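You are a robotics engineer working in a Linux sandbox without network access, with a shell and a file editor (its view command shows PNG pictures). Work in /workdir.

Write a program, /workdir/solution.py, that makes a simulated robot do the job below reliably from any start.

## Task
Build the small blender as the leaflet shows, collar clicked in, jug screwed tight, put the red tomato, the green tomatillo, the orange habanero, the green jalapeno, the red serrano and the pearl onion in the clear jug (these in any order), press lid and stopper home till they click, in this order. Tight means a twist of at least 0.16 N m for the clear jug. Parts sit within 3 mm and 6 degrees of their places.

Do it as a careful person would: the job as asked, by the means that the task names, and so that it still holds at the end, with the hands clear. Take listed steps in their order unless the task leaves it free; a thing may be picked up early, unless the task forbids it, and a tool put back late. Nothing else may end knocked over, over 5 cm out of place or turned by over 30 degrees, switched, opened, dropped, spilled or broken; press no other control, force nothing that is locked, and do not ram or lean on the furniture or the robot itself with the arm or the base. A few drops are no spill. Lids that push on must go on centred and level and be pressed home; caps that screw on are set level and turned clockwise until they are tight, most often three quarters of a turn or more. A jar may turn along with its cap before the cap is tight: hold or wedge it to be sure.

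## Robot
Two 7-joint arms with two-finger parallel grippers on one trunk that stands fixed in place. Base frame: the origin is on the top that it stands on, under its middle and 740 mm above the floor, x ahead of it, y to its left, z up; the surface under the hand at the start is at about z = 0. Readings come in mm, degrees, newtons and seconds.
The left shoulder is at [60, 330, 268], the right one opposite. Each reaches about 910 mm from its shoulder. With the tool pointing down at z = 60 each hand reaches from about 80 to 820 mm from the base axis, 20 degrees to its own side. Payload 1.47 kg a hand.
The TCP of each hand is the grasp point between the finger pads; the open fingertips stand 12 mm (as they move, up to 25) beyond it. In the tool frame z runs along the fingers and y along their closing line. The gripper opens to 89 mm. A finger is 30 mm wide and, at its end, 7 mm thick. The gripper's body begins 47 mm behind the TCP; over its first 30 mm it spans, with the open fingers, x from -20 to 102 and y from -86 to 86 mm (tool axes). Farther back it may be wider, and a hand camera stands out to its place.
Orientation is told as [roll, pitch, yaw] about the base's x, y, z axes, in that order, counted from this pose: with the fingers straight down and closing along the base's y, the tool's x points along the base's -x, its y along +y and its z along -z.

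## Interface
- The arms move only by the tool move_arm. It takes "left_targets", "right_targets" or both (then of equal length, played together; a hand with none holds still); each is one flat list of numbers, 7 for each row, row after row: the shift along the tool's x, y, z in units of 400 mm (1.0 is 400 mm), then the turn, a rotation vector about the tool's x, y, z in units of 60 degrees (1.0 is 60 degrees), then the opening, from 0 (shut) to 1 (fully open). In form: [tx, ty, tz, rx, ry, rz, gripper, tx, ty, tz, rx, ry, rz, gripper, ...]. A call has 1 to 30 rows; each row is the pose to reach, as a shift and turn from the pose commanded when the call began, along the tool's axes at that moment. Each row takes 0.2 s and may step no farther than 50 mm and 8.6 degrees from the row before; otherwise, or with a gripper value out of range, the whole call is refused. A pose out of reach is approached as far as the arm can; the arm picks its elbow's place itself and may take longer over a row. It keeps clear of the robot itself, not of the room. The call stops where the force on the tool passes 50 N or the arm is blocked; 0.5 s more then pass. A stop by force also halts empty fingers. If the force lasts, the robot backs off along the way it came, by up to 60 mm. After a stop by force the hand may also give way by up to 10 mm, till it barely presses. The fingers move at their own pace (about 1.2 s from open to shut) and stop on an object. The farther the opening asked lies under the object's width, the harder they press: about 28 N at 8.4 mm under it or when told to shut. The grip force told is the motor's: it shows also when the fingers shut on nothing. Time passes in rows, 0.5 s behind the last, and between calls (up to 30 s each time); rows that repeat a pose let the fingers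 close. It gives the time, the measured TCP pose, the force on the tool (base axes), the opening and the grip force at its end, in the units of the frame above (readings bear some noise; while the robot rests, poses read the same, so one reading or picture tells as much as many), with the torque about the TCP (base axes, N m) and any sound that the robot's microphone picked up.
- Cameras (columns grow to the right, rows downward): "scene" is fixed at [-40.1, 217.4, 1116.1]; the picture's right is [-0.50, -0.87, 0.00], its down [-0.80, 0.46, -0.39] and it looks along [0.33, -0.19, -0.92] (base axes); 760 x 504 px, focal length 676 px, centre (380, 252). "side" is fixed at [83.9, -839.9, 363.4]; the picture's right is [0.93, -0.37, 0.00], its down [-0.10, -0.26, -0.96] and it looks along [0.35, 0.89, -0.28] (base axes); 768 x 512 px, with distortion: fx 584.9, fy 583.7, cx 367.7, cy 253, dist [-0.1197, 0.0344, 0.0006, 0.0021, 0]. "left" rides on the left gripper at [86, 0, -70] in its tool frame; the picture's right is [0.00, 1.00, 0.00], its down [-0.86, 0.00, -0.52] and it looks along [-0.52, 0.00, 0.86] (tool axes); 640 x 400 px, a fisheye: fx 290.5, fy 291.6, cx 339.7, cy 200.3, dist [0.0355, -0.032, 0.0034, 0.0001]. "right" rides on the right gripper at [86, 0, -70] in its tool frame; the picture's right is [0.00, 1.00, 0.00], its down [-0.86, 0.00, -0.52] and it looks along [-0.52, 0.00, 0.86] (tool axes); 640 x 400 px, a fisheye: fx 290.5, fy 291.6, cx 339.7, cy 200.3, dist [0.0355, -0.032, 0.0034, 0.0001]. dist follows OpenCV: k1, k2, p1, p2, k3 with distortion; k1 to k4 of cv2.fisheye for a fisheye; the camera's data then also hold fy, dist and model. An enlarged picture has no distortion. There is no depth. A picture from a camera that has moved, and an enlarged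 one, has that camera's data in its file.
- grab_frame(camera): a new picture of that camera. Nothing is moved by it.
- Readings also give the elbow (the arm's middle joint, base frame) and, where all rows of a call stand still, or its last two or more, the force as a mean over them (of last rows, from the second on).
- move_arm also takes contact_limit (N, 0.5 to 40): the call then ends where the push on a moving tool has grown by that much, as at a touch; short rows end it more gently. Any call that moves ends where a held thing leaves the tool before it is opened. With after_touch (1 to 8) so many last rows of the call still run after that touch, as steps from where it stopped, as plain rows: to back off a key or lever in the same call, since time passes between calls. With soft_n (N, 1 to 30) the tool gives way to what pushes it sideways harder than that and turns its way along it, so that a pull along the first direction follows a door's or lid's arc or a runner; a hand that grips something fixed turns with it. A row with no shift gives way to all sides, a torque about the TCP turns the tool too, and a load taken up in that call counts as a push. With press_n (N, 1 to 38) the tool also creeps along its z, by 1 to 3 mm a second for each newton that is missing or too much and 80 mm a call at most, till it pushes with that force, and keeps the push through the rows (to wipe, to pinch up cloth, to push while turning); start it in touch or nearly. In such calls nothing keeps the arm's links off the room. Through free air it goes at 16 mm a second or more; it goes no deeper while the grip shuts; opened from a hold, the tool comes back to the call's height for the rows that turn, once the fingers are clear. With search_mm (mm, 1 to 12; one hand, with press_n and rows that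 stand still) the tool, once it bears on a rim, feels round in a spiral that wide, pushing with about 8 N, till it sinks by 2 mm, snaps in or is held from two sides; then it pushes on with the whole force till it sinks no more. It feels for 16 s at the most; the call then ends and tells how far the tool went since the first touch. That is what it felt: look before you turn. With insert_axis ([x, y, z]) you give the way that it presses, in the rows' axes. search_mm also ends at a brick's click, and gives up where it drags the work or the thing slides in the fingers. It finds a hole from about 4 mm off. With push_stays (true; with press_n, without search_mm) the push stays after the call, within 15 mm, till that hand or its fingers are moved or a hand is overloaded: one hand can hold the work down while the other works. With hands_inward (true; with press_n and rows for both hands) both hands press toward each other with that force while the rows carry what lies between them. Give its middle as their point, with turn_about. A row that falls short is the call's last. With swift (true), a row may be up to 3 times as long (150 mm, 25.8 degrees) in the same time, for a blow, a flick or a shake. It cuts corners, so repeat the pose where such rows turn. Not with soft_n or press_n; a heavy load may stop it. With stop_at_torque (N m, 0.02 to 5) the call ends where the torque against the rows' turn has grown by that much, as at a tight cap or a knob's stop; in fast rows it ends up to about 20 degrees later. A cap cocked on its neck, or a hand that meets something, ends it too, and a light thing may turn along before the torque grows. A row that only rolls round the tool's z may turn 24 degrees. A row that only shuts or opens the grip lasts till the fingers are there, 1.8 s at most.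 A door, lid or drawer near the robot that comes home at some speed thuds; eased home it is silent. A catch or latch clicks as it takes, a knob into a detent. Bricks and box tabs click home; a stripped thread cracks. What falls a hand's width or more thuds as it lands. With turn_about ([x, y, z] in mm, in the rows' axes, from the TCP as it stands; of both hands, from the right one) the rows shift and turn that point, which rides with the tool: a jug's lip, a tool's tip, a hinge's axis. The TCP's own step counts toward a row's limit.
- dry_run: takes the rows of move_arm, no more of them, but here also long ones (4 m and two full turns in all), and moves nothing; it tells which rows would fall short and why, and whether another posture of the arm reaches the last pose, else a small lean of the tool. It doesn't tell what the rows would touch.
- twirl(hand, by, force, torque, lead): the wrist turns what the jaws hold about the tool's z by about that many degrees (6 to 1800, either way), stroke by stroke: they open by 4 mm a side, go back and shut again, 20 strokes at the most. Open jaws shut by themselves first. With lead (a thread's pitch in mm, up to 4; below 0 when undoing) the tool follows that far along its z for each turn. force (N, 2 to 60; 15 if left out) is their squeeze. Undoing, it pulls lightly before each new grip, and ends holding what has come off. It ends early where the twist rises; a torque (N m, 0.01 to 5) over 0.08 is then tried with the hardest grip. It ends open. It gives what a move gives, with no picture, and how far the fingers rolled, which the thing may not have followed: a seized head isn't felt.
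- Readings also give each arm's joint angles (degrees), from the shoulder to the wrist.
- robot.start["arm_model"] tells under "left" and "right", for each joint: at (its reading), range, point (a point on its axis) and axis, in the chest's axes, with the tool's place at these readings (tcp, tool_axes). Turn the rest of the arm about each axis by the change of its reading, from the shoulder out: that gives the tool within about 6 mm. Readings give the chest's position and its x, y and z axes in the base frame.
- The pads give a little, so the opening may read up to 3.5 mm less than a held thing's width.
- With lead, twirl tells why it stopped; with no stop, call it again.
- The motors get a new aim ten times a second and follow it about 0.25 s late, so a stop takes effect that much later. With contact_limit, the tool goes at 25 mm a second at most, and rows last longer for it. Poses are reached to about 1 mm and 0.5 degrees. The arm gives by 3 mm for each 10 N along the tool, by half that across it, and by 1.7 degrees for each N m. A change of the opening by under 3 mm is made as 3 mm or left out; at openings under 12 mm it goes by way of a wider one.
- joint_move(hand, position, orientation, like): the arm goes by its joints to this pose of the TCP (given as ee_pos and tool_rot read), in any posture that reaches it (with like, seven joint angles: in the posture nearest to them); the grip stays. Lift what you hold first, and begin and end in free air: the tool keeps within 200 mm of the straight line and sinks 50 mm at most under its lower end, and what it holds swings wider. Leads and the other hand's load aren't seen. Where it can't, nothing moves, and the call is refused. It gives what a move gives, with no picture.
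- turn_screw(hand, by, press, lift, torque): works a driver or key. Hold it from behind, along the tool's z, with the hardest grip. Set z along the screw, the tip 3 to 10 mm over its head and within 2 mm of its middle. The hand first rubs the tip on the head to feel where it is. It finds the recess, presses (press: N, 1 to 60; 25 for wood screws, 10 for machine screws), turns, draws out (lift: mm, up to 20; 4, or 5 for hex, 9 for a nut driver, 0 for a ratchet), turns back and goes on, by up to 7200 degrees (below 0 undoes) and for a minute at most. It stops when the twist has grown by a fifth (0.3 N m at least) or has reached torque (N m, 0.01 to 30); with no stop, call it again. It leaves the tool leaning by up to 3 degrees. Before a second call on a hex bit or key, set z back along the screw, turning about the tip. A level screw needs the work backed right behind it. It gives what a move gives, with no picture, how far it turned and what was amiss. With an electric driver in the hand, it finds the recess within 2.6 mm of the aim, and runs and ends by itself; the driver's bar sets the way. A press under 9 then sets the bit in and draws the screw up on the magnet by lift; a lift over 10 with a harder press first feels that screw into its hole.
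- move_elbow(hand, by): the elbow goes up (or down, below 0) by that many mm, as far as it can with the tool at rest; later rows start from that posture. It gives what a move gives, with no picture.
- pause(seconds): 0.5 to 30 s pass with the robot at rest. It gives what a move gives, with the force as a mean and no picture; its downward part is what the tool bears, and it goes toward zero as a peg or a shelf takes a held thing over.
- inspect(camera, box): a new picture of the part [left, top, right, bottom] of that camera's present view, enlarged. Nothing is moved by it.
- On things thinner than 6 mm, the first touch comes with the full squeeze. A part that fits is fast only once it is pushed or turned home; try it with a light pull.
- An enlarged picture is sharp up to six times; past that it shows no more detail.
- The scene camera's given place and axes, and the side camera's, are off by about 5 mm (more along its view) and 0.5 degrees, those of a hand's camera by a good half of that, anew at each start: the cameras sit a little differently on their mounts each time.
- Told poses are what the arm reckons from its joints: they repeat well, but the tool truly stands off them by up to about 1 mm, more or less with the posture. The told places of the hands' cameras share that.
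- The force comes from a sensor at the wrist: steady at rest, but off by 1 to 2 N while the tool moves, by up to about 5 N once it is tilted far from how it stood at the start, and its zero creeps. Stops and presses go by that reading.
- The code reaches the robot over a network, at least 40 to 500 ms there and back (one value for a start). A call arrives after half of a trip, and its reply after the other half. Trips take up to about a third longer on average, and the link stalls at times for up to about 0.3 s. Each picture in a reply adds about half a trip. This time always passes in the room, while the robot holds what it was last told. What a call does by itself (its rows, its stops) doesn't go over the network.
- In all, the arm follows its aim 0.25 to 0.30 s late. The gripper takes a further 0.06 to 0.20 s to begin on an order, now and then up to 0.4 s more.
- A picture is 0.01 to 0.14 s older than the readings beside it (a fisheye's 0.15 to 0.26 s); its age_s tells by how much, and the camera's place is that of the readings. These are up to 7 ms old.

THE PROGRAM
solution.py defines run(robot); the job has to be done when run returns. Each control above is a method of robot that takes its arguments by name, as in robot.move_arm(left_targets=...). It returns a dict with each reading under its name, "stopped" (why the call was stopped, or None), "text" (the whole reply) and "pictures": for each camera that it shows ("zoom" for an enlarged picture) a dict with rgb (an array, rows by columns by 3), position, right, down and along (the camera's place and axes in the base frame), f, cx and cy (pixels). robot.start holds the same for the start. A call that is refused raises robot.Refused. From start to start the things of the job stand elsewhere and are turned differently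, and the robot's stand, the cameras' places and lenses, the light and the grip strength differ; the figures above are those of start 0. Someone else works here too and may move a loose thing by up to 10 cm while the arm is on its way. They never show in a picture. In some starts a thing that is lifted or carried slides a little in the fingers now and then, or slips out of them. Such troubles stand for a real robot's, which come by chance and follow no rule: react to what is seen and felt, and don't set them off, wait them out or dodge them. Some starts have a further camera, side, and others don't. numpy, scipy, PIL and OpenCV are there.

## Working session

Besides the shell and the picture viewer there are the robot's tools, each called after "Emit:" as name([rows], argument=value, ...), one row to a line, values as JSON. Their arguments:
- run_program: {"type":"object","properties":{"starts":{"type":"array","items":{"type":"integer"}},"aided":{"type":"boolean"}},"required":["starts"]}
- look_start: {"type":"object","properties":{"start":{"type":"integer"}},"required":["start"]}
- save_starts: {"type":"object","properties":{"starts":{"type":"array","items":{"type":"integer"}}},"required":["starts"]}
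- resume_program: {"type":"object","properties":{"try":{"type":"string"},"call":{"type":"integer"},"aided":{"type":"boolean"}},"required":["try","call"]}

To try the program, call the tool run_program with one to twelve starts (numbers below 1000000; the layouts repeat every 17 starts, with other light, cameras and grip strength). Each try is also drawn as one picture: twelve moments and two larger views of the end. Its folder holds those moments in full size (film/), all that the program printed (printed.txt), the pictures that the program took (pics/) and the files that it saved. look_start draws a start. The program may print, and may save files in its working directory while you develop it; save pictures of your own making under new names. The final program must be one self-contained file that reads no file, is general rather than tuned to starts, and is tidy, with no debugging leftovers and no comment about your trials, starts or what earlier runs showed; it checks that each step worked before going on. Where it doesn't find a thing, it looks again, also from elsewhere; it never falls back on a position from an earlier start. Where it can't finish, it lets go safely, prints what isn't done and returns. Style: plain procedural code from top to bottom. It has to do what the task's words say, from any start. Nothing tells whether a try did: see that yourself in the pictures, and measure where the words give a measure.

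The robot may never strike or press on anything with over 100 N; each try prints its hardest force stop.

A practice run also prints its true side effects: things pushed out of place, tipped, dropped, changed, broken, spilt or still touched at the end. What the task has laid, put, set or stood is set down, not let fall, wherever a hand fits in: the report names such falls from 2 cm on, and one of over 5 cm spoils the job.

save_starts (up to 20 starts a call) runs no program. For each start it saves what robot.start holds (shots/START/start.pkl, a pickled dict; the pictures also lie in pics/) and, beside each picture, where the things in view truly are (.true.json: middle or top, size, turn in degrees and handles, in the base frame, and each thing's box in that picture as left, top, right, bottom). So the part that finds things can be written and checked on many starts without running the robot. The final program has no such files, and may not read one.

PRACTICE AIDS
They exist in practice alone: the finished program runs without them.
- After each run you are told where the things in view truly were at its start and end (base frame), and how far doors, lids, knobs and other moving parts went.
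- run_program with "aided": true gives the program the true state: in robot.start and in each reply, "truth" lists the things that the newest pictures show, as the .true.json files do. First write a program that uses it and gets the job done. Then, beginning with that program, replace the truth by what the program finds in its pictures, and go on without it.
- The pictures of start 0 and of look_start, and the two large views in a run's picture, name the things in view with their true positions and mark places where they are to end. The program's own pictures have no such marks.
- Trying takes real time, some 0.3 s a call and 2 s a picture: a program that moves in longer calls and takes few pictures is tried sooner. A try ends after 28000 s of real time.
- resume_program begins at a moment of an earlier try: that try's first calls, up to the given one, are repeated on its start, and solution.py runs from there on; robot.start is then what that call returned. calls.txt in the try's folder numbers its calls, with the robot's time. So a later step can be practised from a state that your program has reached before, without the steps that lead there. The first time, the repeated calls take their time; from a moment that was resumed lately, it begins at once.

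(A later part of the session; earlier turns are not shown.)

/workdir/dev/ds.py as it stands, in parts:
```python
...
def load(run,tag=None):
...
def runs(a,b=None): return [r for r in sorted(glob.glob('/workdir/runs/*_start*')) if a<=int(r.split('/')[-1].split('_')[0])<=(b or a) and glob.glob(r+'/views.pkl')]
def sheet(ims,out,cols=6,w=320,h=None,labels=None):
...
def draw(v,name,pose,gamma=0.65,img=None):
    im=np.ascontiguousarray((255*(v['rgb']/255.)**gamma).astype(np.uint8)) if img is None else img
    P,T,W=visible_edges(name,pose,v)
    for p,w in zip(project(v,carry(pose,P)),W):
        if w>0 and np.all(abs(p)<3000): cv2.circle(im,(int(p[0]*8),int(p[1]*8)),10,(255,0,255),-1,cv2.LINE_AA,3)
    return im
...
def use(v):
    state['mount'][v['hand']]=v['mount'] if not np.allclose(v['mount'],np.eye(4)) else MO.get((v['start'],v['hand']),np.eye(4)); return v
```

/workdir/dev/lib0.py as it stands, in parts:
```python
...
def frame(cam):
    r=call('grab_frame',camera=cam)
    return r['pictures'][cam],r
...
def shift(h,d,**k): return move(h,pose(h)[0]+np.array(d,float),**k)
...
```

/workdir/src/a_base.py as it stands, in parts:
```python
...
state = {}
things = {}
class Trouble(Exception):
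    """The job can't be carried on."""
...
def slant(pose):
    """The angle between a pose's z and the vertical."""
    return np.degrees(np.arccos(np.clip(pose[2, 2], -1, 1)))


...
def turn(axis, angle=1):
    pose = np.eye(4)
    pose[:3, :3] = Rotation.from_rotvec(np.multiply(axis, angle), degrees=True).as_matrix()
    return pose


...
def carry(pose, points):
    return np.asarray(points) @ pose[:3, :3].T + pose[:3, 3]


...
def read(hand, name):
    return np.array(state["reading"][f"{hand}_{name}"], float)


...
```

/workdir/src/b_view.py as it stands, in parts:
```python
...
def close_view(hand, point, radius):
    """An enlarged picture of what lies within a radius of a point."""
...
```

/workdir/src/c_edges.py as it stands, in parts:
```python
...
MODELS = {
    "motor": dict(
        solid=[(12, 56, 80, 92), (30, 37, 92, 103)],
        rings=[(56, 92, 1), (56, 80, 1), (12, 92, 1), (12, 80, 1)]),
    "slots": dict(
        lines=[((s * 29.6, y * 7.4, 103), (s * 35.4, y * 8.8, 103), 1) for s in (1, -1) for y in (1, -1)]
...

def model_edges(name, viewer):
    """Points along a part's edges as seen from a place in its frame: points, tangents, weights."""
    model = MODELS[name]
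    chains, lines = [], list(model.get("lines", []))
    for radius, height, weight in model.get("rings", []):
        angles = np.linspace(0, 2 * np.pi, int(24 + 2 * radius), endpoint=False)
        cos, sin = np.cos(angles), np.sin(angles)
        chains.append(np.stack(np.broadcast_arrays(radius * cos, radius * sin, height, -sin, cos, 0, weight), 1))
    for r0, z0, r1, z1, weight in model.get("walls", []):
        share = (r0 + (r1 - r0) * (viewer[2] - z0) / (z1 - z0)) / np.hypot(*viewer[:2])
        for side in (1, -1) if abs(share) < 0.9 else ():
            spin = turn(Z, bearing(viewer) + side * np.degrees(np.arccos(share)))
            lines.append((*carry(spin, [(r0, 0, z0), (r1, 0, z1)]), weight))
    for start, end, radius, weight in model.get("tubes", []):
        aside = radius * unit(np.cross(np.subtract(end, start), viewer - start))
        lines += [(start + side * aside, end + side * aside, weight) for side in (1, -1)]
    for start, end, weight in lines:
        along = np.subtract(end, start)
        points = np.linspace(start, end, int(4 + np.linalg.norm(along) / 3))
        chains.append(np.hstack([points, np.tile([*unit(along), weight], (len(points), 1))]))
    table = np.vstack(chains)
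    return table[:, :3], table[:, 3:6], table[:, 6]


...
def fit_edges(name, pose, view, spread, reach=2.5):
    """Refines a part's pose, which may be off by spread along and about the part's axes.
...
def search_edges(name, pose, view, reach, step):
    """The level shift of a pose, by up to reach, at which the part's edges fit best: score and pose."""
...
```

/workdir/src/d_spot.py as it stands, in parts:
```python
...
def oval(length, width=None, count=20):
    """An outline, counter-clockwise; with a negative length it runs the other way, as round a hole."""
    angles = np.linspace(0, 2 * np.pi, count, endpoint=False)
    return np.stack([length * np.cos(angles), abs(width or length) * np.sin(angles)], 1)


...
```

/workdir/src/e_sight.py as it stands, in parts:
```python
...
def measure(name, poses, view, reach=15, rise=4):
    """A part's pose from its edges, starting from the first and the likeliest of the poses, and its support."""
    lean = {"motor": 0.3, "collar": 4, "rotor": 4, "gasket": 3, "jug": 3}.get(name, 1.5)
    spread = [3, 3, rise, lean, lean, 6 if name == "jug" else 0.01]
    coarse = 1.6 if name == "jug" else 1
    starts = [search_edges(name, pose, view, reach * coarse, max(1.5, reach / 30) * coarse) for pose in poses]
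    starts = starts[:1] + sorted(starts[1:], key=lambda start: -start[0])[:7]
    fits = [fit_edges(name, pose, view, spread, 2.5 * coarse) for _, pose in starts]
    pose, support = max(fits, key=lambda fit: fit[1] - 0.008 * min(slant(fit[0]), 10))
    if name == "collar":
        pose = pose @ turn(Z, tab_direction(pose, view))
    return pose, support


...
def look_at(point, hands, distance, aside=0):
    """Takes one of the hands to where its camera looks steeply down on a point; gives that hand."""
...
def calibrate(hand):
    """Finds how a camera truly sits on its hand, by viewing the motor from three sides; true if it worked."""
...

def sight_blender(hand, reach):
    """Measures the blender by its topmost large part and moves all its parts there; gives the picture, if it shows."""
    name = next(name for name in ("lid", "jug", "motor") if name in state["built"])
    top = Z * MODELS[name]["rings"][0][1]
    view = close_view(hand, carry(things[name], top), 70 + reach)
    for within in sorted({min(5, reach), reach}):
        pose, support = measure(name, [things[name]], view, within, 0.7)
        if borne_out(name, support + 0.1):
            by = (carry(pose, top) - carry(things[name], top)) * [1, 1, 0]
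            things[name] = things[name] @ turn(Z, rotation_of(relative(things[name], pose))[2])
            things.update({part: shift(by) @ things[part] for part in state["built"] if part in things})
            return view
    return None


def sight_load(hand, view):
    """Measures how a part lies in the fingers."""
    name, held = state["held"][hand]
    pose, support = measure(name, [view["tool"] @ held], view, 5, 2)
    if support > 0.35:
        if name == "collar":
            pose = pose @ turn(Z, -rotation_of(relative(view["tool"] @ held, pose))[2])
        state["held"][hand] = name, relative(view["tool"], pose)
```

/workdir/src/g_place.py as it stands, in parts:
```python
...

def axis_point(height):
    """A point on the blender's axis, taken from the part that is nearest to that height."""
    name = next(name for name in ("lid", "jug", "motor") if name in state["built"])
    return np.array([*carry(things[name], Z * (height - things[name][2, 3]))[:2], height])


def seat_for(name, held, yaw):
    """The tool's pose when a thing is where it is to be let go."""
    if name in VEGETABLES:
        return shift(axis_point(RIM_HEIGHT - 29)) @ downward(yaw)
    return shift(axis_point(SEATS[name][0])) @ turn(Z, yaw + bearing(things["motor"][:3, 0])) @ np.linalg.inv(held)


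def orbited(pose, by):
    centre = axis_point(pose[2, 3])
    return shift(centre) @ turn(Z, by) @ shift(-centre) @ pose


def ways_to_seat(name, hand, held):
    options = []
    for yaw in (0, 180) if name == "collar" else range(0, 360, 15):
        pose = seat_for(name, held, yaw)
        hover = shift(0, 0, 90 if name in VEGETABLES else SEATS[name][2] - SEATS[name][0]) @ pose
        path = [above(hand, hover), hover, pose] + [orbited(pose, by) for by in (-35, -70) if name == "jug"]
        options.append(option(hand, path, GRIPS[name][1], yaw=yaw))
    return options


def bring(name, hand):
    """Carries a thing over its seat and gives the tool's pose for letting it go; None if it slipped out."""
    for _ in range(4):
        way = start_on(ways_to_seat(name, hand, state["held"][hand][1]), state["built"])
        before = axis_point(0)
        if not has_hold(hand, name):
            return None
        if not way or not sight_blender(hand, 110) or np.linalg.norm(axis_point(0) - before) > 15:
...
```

View /workdir/my/m1.png

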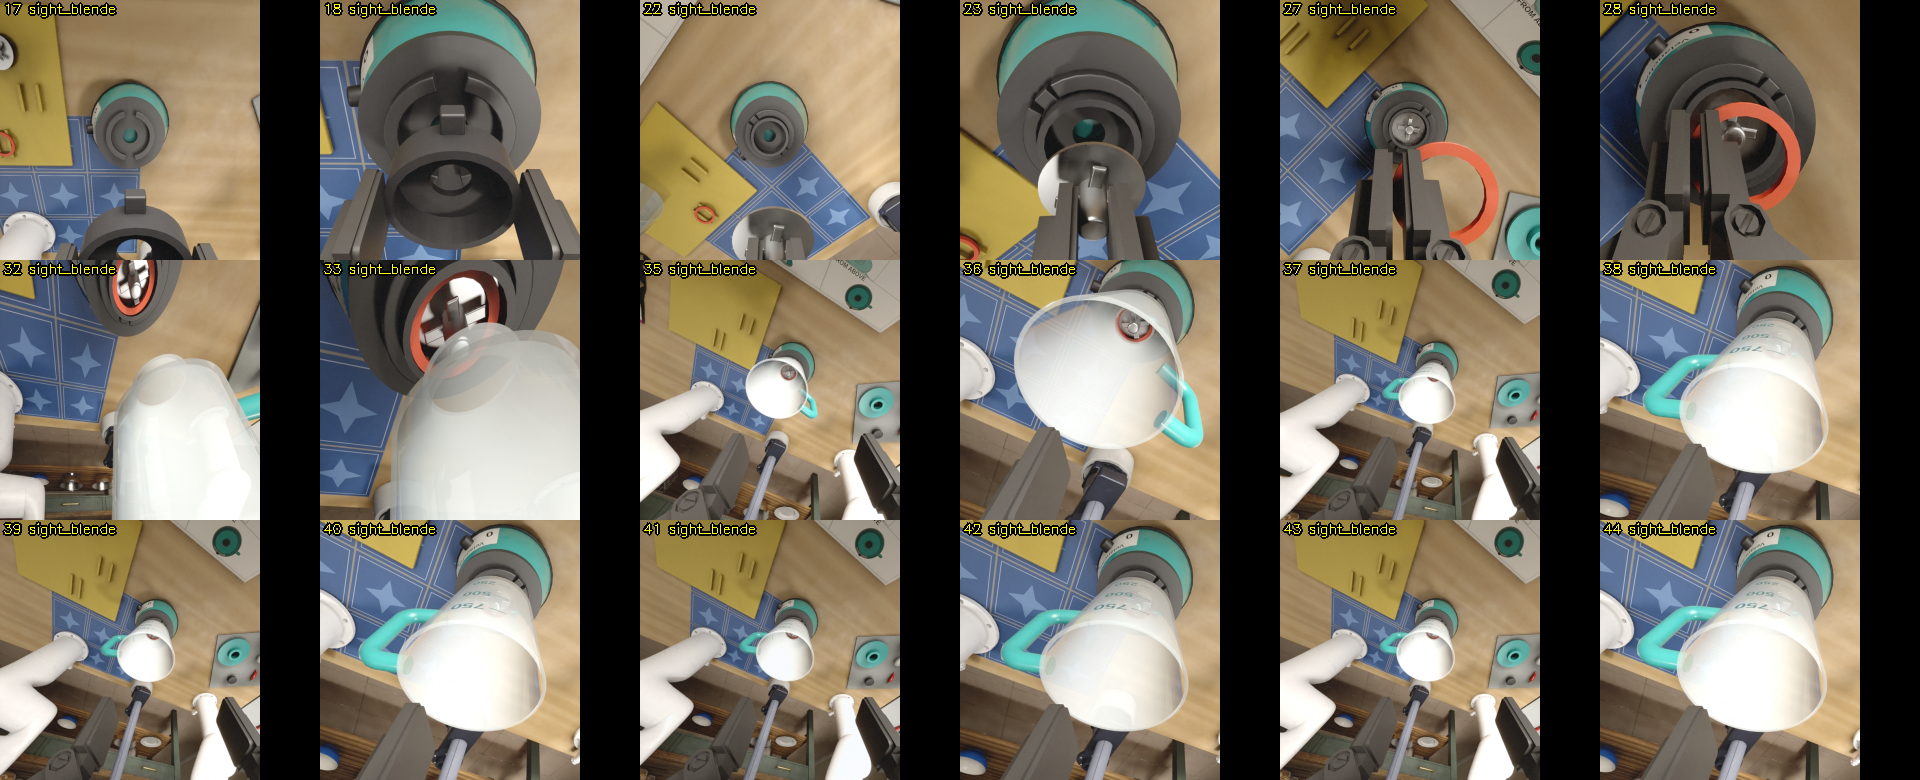

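```bash
cd /workdir && cat > dev/t16.py <<'E'
exec(open('/workdir/dev/ds.py').read())
V=[v for r in runs(35) for v in load(r) if v['tag'].startswith(('sight_blender'))]
sol=[(12,56,80,92),(30,37,92,103),(25,29,92,112)]
MODELS['b1']=dict(solid=sol,rings=[(56,92,1),(56,80,1)])
MODELS['b2']=dict(solid=sol,rings=[(56,92,1),(56,80,1),(29,112,1),(25,112,1)])
MODELS['b3']=dict(solid=sol,rings=[(56,92,1),(56,80,1),(29,112,1),(25,112,1),(37,103,1)])
for v in V:
    if 'jug' in v['things'] and v['things']['jug'][2,3]>100 and slant(v['things']['jug'])<20: continue
    if v['load'] and v['load'][0]=='collar': continue
    use(v); P=v['things']['motor']; s=''
    for n in 'motor','b1','b2','b3':
        _,q=search_edges(n,P,v,5,1.5); q,su=fit_edges(n,q,v,[3,3,.7,.3,.3,.01])
        fs=0
        for d in oval(20,count=6):
            _,w=search_edges(n,shift(d,0)@P,v,6,1.5); fs=max(fs,fit_edges(n,w,v,[3,3,.7,.3,.3,.01])[1])
        s+=f" | {n} {su:.2f}/{fs:.2f} {(carry(q,92*Z)-carry(P,92*Z))[:2]}"
    print(v['start'],v['no'],v['load'][0][:4],s)
E
python3 dev/t16.py
```

```text
1 24 roto  | motor 0.61/0.36 [-0.08 -1.25] | b1 0.79/0.43 [-0.09 -1.25] | b2 0.84/0.32 [-0.12 -1.15] | b3 0.73/0.30 [-0.11 -1.15]
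1 25 roto  | motor 0.75/0.23 [-0.27  1.07] | b1 0.87/0.29 [-0.27  1.07] | b2 0.87/0.28 [-0.28  1.12] | b3 0.69/0.23 [-0.28  1.13]
1 29 gask  | motor 0.49/0.32 [-0.18 -1.6 ] | b1 0.62/0.32 [-0.21 -1.62] | b2 0.71/0.27 [-0.21 -1.56] | b3 0.57/0.26 [-0.21 -1.56]
1 30 gask  | motor 0.50/0.34 [-0.17 -1.59] | b1 0.64/0.33 [-0.19 -1.61] | b2 0.71/0.28 [-0.2  -1.55] | b3 0.57/0.26 [-0.2  -1.55]
1 31 gask  | motor 0.32/0.22 [5.65 5.64] | b1 0.79/0.26 [-0.16  1.59] | b2 0.77/0.30 [-0.12  1.66] | b3 0.63/0.24 [-0.12  1.66]
1 32 gask  | motor 0.49/0.30 [-0.02 -0.07] | b1 0.66/0.30 [-0.05 -0.09] | b2 0.72/0.26 [-0.05 -0.04] | b3 0.59/0.26 [-0.06 -0.04]
1 33 gask  | motor 0.49/0.32 [-0.02 -0.07] | b1 0.66/0.31 [-0.05 -0.1 ] | b2 0.72/0.25 [-0.05 -0.05] | b3 0.59/0.25 [-0.05 -0.05]
4 22 roto  | motor 0.62/0.36 [-0.05 -0.25] | b1 0.81/0.39 [-0.05 -0.24] | b2 0.88/0.34 [-0.05 -0.24] | b3 0.75/0.28 [-0.04 -0.24]
4 23 roto  | motor 0.74/0.21 [-0.1   0.28] | b1 0.86/0.28 [-0.1   0.28] | b2 0.86/0.28 [-0.1  0.3] | b3 0.67/0.22 [-0.1  0.3]
4 27 gask  | motor 0.52/0.35 [0.17 0.98] | b1 0.70/0.32 [0.18 0.97] | b2 0.78/0.32 [0.29 0.92] | b3 0.64/0.27 [0.29 0.92]
4 28 gask  | motor 0.62/0.31 [0.42 0.02] | b1 0.81/0.39 [0.42 0.01] | b2 0.81/0.29 [ 0.47 -0.03] | b3 0.71/0.26 [ 0.45 -0.01]
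4 32 jug  | motor 0.62/0.41 [-0.38 -1.07] | b1 0.87/0.42 [-0.4  -1.08] | b2 0.85/0.31 [-0.58 -1.09] | b3 0.72/0.29 [-0.59 -1.09]
4 33 jug  | motor 0.53/0.21 [0.26 0.3 ] | b1 0.72/0.25 [0.21 0.29] | b2 0.63/0.24 [0.14 0.27] | b3 0.50/0.19 [0.14 0.27]
```

```bash
cd /workdir && cat > dev/t17.py <<'E'
exec(open('/workdir/dev/ds.py').read())
V=[v for r in runs(35) for v in load(r) if v['tag'].startswith(('sight_blender')) and v['no']>=35][:6]
J=MODELS['jug']
MODELS['j1']=dict(rings=[(53.3,149.3,1)],walls=J['walls'][:1],tubes=J['tubes'])
MODELS['j2']=dict(rings=[(53.3,149.3,1)],walls=J['walls'][:1])
MODELS['j3']=dict(rings=[(53.3,149.3,1),(50.3,149.3,0.5)],walls=J['walls'][:1])
ims=[]
for v in V:
    use(v); t=v['raw']['jug']; M=v['true']['motor']
    P=shift(*M[:2,3],106)@turn(Z,t['yaw']); s=''
    for n in 'jug','j1','j2','j3':
        _,q=search_edges(n,P,v,5,1.5); q,su=fit_edges(n,q,v,[3,3,1.5,.5,.5,6],4)
        fs=0
        for d in oval(20,count=6):
            _,w=search_edges(n,shift(d,0)@P,v,6,1.5); fs=max(fs,fit_edges(n,w,v,[3,3,1.5,.5,.5,6],4)[1])
        s+=f" | {n} {su:.2f}/{fs:.2f} {(carry(q,149*Z)-carry(P,149*Z))}"
        if n=='j1': ims.append(draw(v,n,q,1))
    print(v['no'],t['foot_top_z'],t['tilt'],s)
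sheet(ims,'m1.png',3,560,500)
E
python3 dev/t17.py
```

```text
35 [108.0, 257.0] 0  | jug 0.64/0.36 [-1.92  1.29  0.98] | j1 0.71/0.34 [-1.3   1.55  1.29] | j2 0.71/0.33 [-1.63  1.38  1.57] | j3 0.59/0.38 [-1.53  1.48  1.18]
36 [108.0, 257.0] 0  | jug 0.52/0.28 [-1.79 -2.49  1.02] | j1 0.53/0.33 [-1.79 -2.47  1.59] | j2 0.46/0.33 [-1.87  0.53  2.39] | j3 0.56/0.28 [-0.02 -0.27  3.44]
37 [106.0, 255.0] 0  | jug 0.63/0.35 [-0.91  0.68  1.01] | j1 0.72/0.37 [-0.93  0.7   0.82] | j2 0.75/0.35 [-0.93  0.57  0.96] | j3 0.62/0.31 [-0.93  0.55  1.03]
38 [106.0, 255.0] 0  | jug 0.60/0.26 [ 1.59 -0.07  1.54] | j1 0.75/0.28 [ 1.58 -0.05  1.53] | j2 0.57/0.29 [-0.58  0.5   1.11] | j3 0.46/0.23 [-0.47  0.44  1.16]
39 [106.0, 255.0] 0  | jug 0.66/0.38 [2.11 0.03 2.66] | j1 0.83/0.44 [2.12 0.01 2.67] | j2 0.72/0.46 [-1.06  0.57  0.64] | j3 0.59/0.40 [-1.02  0.57  0.75]
40 [106.0, 255.0] 0  | jug 0.47/0.27 [-2.25  0.86 -1.23] | j1 0.65/0.31 [-0.04  0.31  1.3 ] | j2 0.63/0.28 [-2.2   0.85 -1.04] | j3 0.52/0.24 [-2.1   0.88 -1.07]
```

View /workdir/my/m1.png

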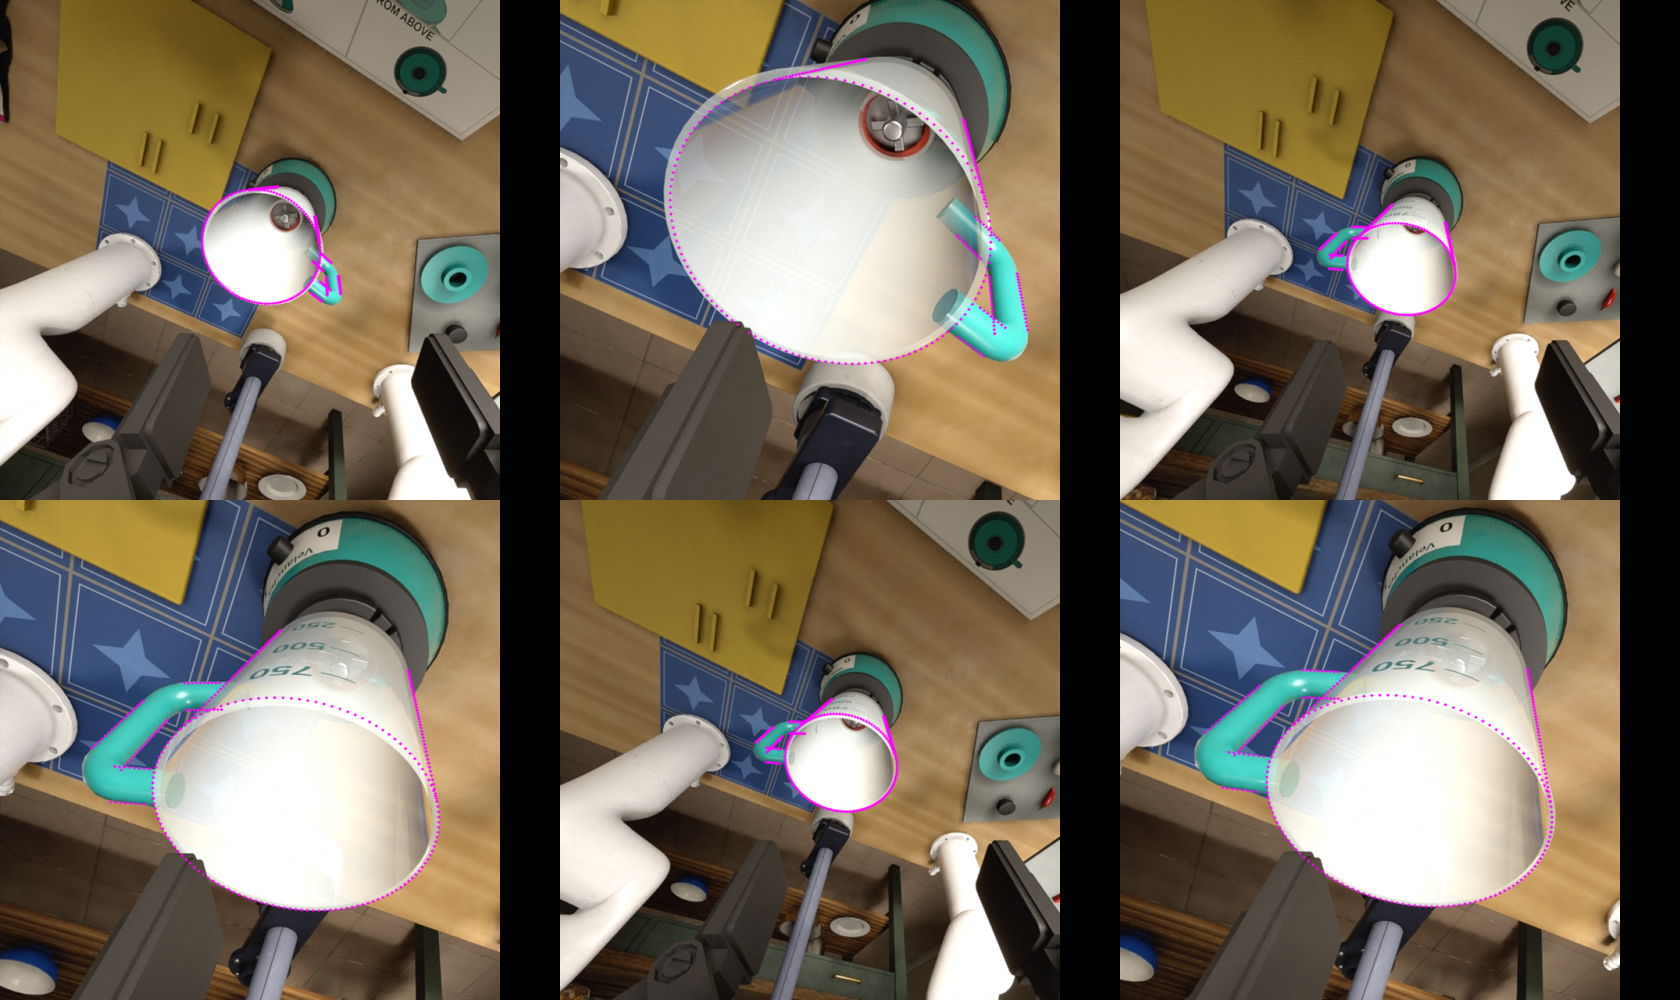

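```bash
cd /workdir && cat > dev/t17.py <<'E'
exec(open('/workdir/dev/ds.py').read())
V=[v for r in runs(35) for v in load(r) if v['tag'].startswith(('sight_blender')) and v['no']>=35][:12]
sol=[(0,56,80,92),(0,32,92,128),(0,42,128,170),(0,46,170,210),(0,49,210,245)]
ims=[]
for v in V:
    use(v); t=v['raw']['jug']; M=v['true']['motor']
    P=shift(*M[:2,3],0); s=''
    h=t['foot_top_z'][0]+149.3
    MODELS['j1']=dict(solid=sol,rings=[(53.3,h,1),(50.6,h,1),(56,92,1),(56,80,1)],walls=[(42.8,h-116,53.2,h-2,1)])
    MODELS['j2']=dict(solid=sol,rings=[(53.3,254,1),(50.6,254,1),(56,92,1),(56,80,1)],walls=[(42.8,138,53.2,252,1)])
    MODELS['j3']=dict(solid=sol,rings=[(56,92,1),(56,80,1)])
    for n in 'j1','j2','j3':
        _,q=search_edges(n,P,v,5,1.5); q,su=fit_edges(n,q,v,[3,3,.7,.3,.3,.01])
        fs=0
        for d in oval(20,count=6):
            _,w=search_edges(n,shift(d,0)@P,v,6,1.5); fs=max(fs,fit_edges(n,w,v,[3,3,.7,.3,.3,.01])[1])
        s+=f" | {n} {su:.2f}/{fs:.2f} {(carry(q,250*Z)-carry(P,250*Z))}"
        if n=='j1' and len(ims)<6: ims.append(draw(v,n,q,1))
    print(v['no'],t['foot_top_z'],t['tilt'],s)
sheet(ims,'m1.png',3,560,500)
E
python3 dev/t17.py
```

```text
35 [108.0, 257.0] 0  | j1 0.77/0.32 [ 0.3  -0.51  2.19] | j2 0.54/0.33 [-0.09 -0.48 -0.01] | j3 0.76/0.69 [-0.65 -0.04 -0.02]
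36 [108.0, 257.0] 0  | j1 0.79/0.22 [ 0.42 -0.73  1.63] | j2 0.46/0.23 [-0.28 -0.59  1.  ] | j3 0.63/0.77 [-0.56 -0.48 -0.05]
37 [106.0, 255.0] 0  | j1 0.64/0.32 [0.99 0.27 1.71] | j2 0.50/0.31 [-1.73  0.91  0.28] | j3 0.59/0.59 [ 2.31  1.36 -0.08]
38 [106.0, 255.0] 0  | j1 0.73/0.25 [ 1.4  -0.08  1.38] | j2 0.71/0.24 [ 1.39 -0.08  2.65] | j3 0.85/0.54 [ 0.16 -0.35 -0.02]
39 [106.0, 255.0] 0  | j1 0.64/0.33 [0.89 0.18 1.48] | j2 0.48/0.31 [-1.75  0.92  0.26] | j3 0.60/0.60 [ 1.96  1.35 -0.04]
40 [106.0, 255.0] 0  | j1 0.73/0.24 [ 1.23 -0.05  1.43] | j2 0.72/0.24 [ 1.22 -0.06  2.7 ] | j3 0.85/0.50 [-0.02 -0.29  0.  ]
41 [106.0, 255.0] 0  | j1 0.65/0.32 [0.95 0.4  1.45] | j2 0.63/0.32 [0.71 0.33 1.96] | j3 0.59/0.70 [ 2.02  1.57 -0.07]
42 [106.0, 255.0] 0  | j1 0.74/0.22 [ 1.44 -0.07  1.32] | j2 0.73/0.23 [ 1.44 -0.08  2.59] | j3 0.84/0.49 [ 0.27 -0.34 -0.01]
43 [106.0, 255.0] 0  | j1 0.66/0.34 [0.87 0.08 1.72] | j2 0.48/0.32 [-1.99  0.99  0.07] | j3 0.60/0.58 [ 1.89  1.22 -0.05]
44 [106.0, 255.0] 0  | j1 0.73/0.24 [1.25 0.07 1.39] | j2 0.72/0.23 [1.23 0.06 2.65] | j3 0.84/0.47 [-0.01 -0.16 -0.02]
45 [106.0, 255.0] 0  | j1 0.65/0.32 [1.01 0.33 1.44] | j2 0.62/0.30 [0.77 0.23 1.92] | j3 0.60/0.60 [ 2.18  1.55 -0.04]
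46 [106.0, 255.0] 0  | j1 0.74/0.25 [ 1.25 -0.16  1.2 ] | j2 0.74/0.23 [ 1.24 -0.16  2.48] | j3 0.84/0.49 [ 0.07 -0.47 -0.06]
```

View /workdir/my/m1.png

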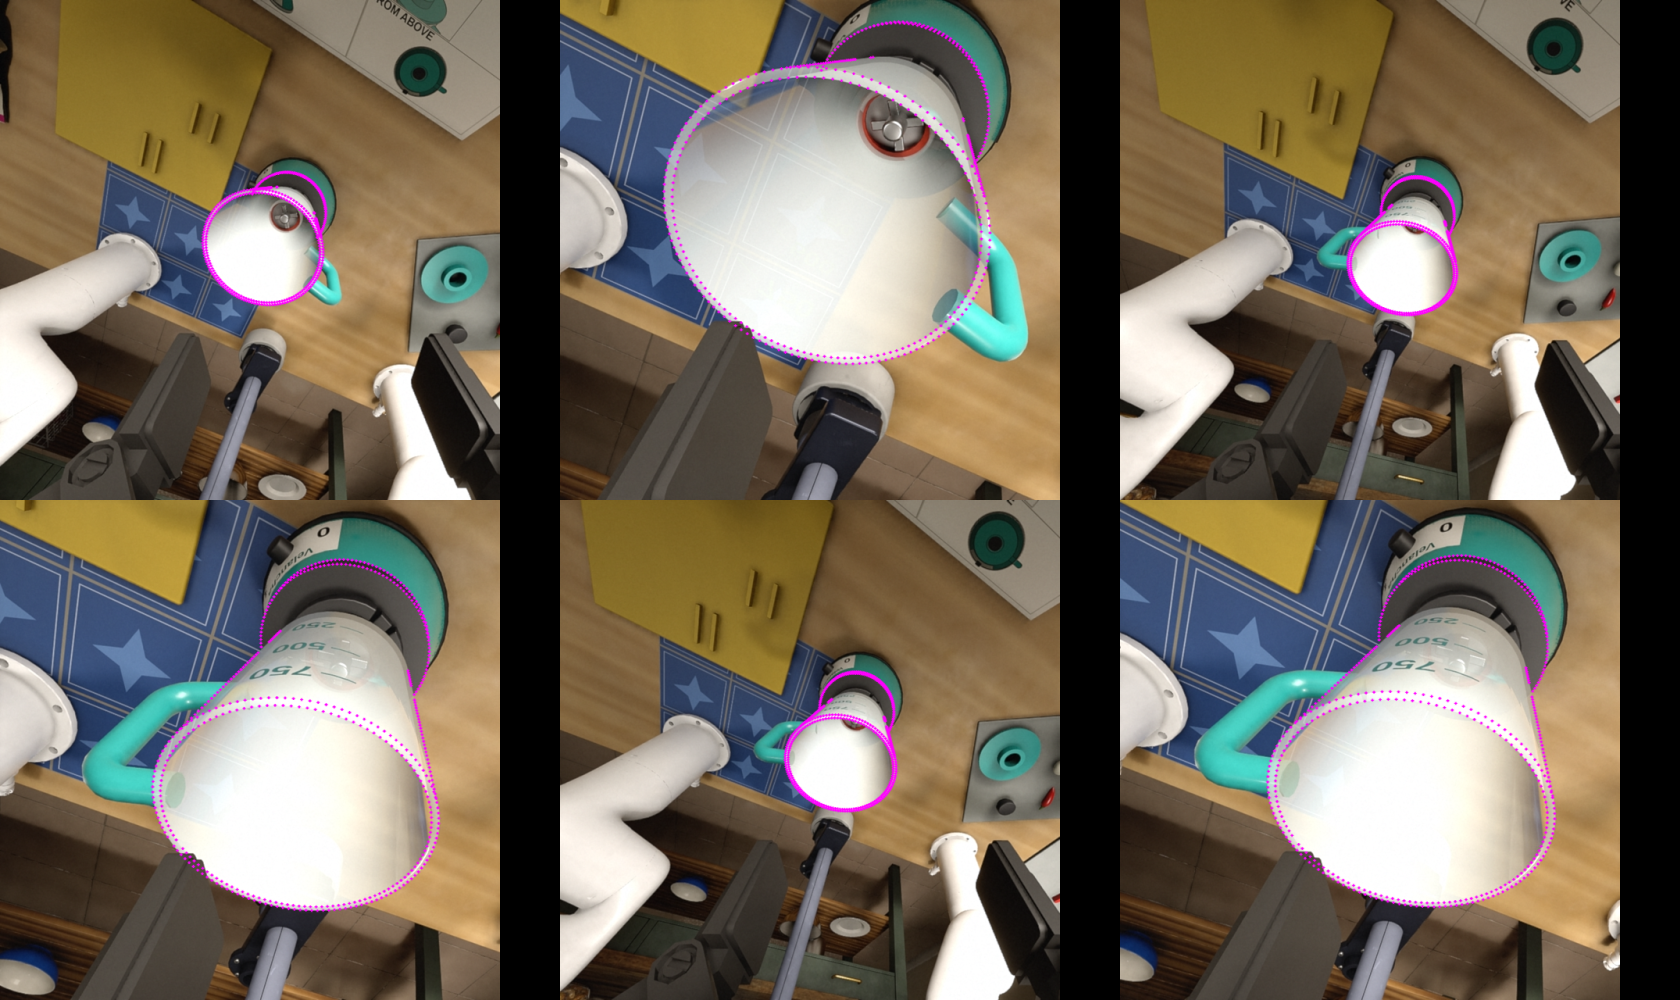

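```bash
cd /workdir && python3 - <<'E'
def sub(path, old, new, count=1):
    s=open(path).read()
    assert s.count(old)>=1, (path, old)
    open(path,'w').write(s.replace(old,new) if count==0 else s.replace(old,new,count))
sub('src/c_edges.py','''def model_edges(name, viewer):''','''def blender_model():
    """The edges of the blender as far as it is built, in the motor's frame."""
    plate = [(56, 92, 1), (56, 80, 1)]
    if "collar" not in state["built"]:
        return MODELS["motor"]
    if "jug" not in state["built"]:
        return dict(solid=MODELS["motor"]["solid"] + [(25, 29, 92, 112)], rings=[(29, 112, 1), (25, 112, 1)] + plate)
    solid = [(0, 56, 80, 92), (0, 32, 92, 128), (0, 42, 128, 170), (0, 46, 170, 210), (0, 49, 210, 245)]
    rim = things["jug"][2, 3] + 150
    top = [(53.3, rim, 1), (50.6, rim, 1)]
    if "lid" in state["built"]:
        solid, top = solid + [(0, 57, 256, 259), (15, 23, 259, 274)], [(57, 259, 1), (23, 274, 1), (15, 274, 1)]
    return dict(solid=solid, rings=top + plate, walls=[(42.8, rim - 117, 53.2, rim - 3, 1)])


def model_edges(name, viewer):''')
sub('src/e_sight.py','''    lean = {"motor": 0.3, "collar": 4,''','''    lean = {"motor": 0.3, "blender": 0.3, "collar": 4,''')
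s=open('src/e_sight.py').read()
a=s.index('def sight_blender'); b=s.index('def sight_load')
s=s[:a]+'''def axis_point(height):
    return np.array([*things["motor"][:2, 3], height])


def sight_blender(hand, reach):
    """Measures the blender within reach of where it stood, and moves its parts there; gives the picture, if it shows."""
    MODELS["blender"] = blender_model()
    top, tall = MODELS["blender"]["rings"][0][1], "jug" in state["built"]
    view = close_view(hand, axis_point(top - 30 * tall), 70 + 25 * tall + reach)
    pose, support = max((measure("blender", [things["motor"]], view, within, 0.7) for within in {5, reach}),
                        key=lambda fit: fit[1])
    if support < 0.45:
        return None
    by = carry(pose, Z * top) - axis_point(top)
    if reach < 20 or np.linalg.norm(by[:2]) > 3:
        things.update({part: shift(by[:2], 0) @ things[part] for part in state["built"] if part in things})
    return view


def find_blender(hands):
    """Looks for the blender with one of the hands, which are empty, and measures it from close by; gives that hand."""
    height = 200 if "jug" in state["built"] else 100
    for aside in 0, 50, -50:
        hand = look_at(axis_point(height), hands, 360, aside)
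        if hand and sight_blender(hand, 120):
            if "collar" not in state["built"]:
                found = calibrate(hand)
            else:
                found = look_at(axis_point(height), [hand], height + 70, aside) and sight_blender(hand, 8)
            if found:
                return hand
    raise Trouble("the blender wasn't found again")


'''+s[b:]
open('src/e_sight.py','w').write(s)
s=open('src/g_place.py').read()
a=s.index('def axis_point'); b=s.index('def seat_for')
s=s[:a]+s[b:]
open('src/g_place.py','w').write(s)
E
grep -n "def calibrate" -A32 src/e_sight.py | head -5; sed -n 1,12p src/g_place.py; grep -n "seat\b\|gasket" dev/e2[0-4].py | head -20
```

```text
133:def calibrate(hand):
134-    """Finds how a camera truly sits on its hand, by viewing the motor from three sides; true if it worked."""
135-    centre = middle_of("motor")
136-    outward = bearing(centre - shoulder(hand))
137-    options = []


# ---------------------------------------------------------------- setting in place

# Heights over the table of a part's foot: when let go, when just clear of its seat, and while it is lined up.
SEATS = {"collar": (93, 106, 135), "rotor": (86, 104, 135), "gasket": (113, 120, 145), "jug": (109, 116, 140),
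         "lid": (247, 257, 315), "stopper": (266, 278, 305)}
RIM_HEIGHT = 253.3


def seat_for(name, held, yaw):
    """The tool's pose when a thing is where it is to be let go."""
dev/e20.py:18:        r=orbit(h,M,-20,step=4,hold=2,press_n=2,soft_n=2,stop_at_torque=0.2); brief(h,f'turn{i}'); tr('clear jug','red gasket','teal motor unit'); print('   tq',axtq(h,M),joints(h))
```

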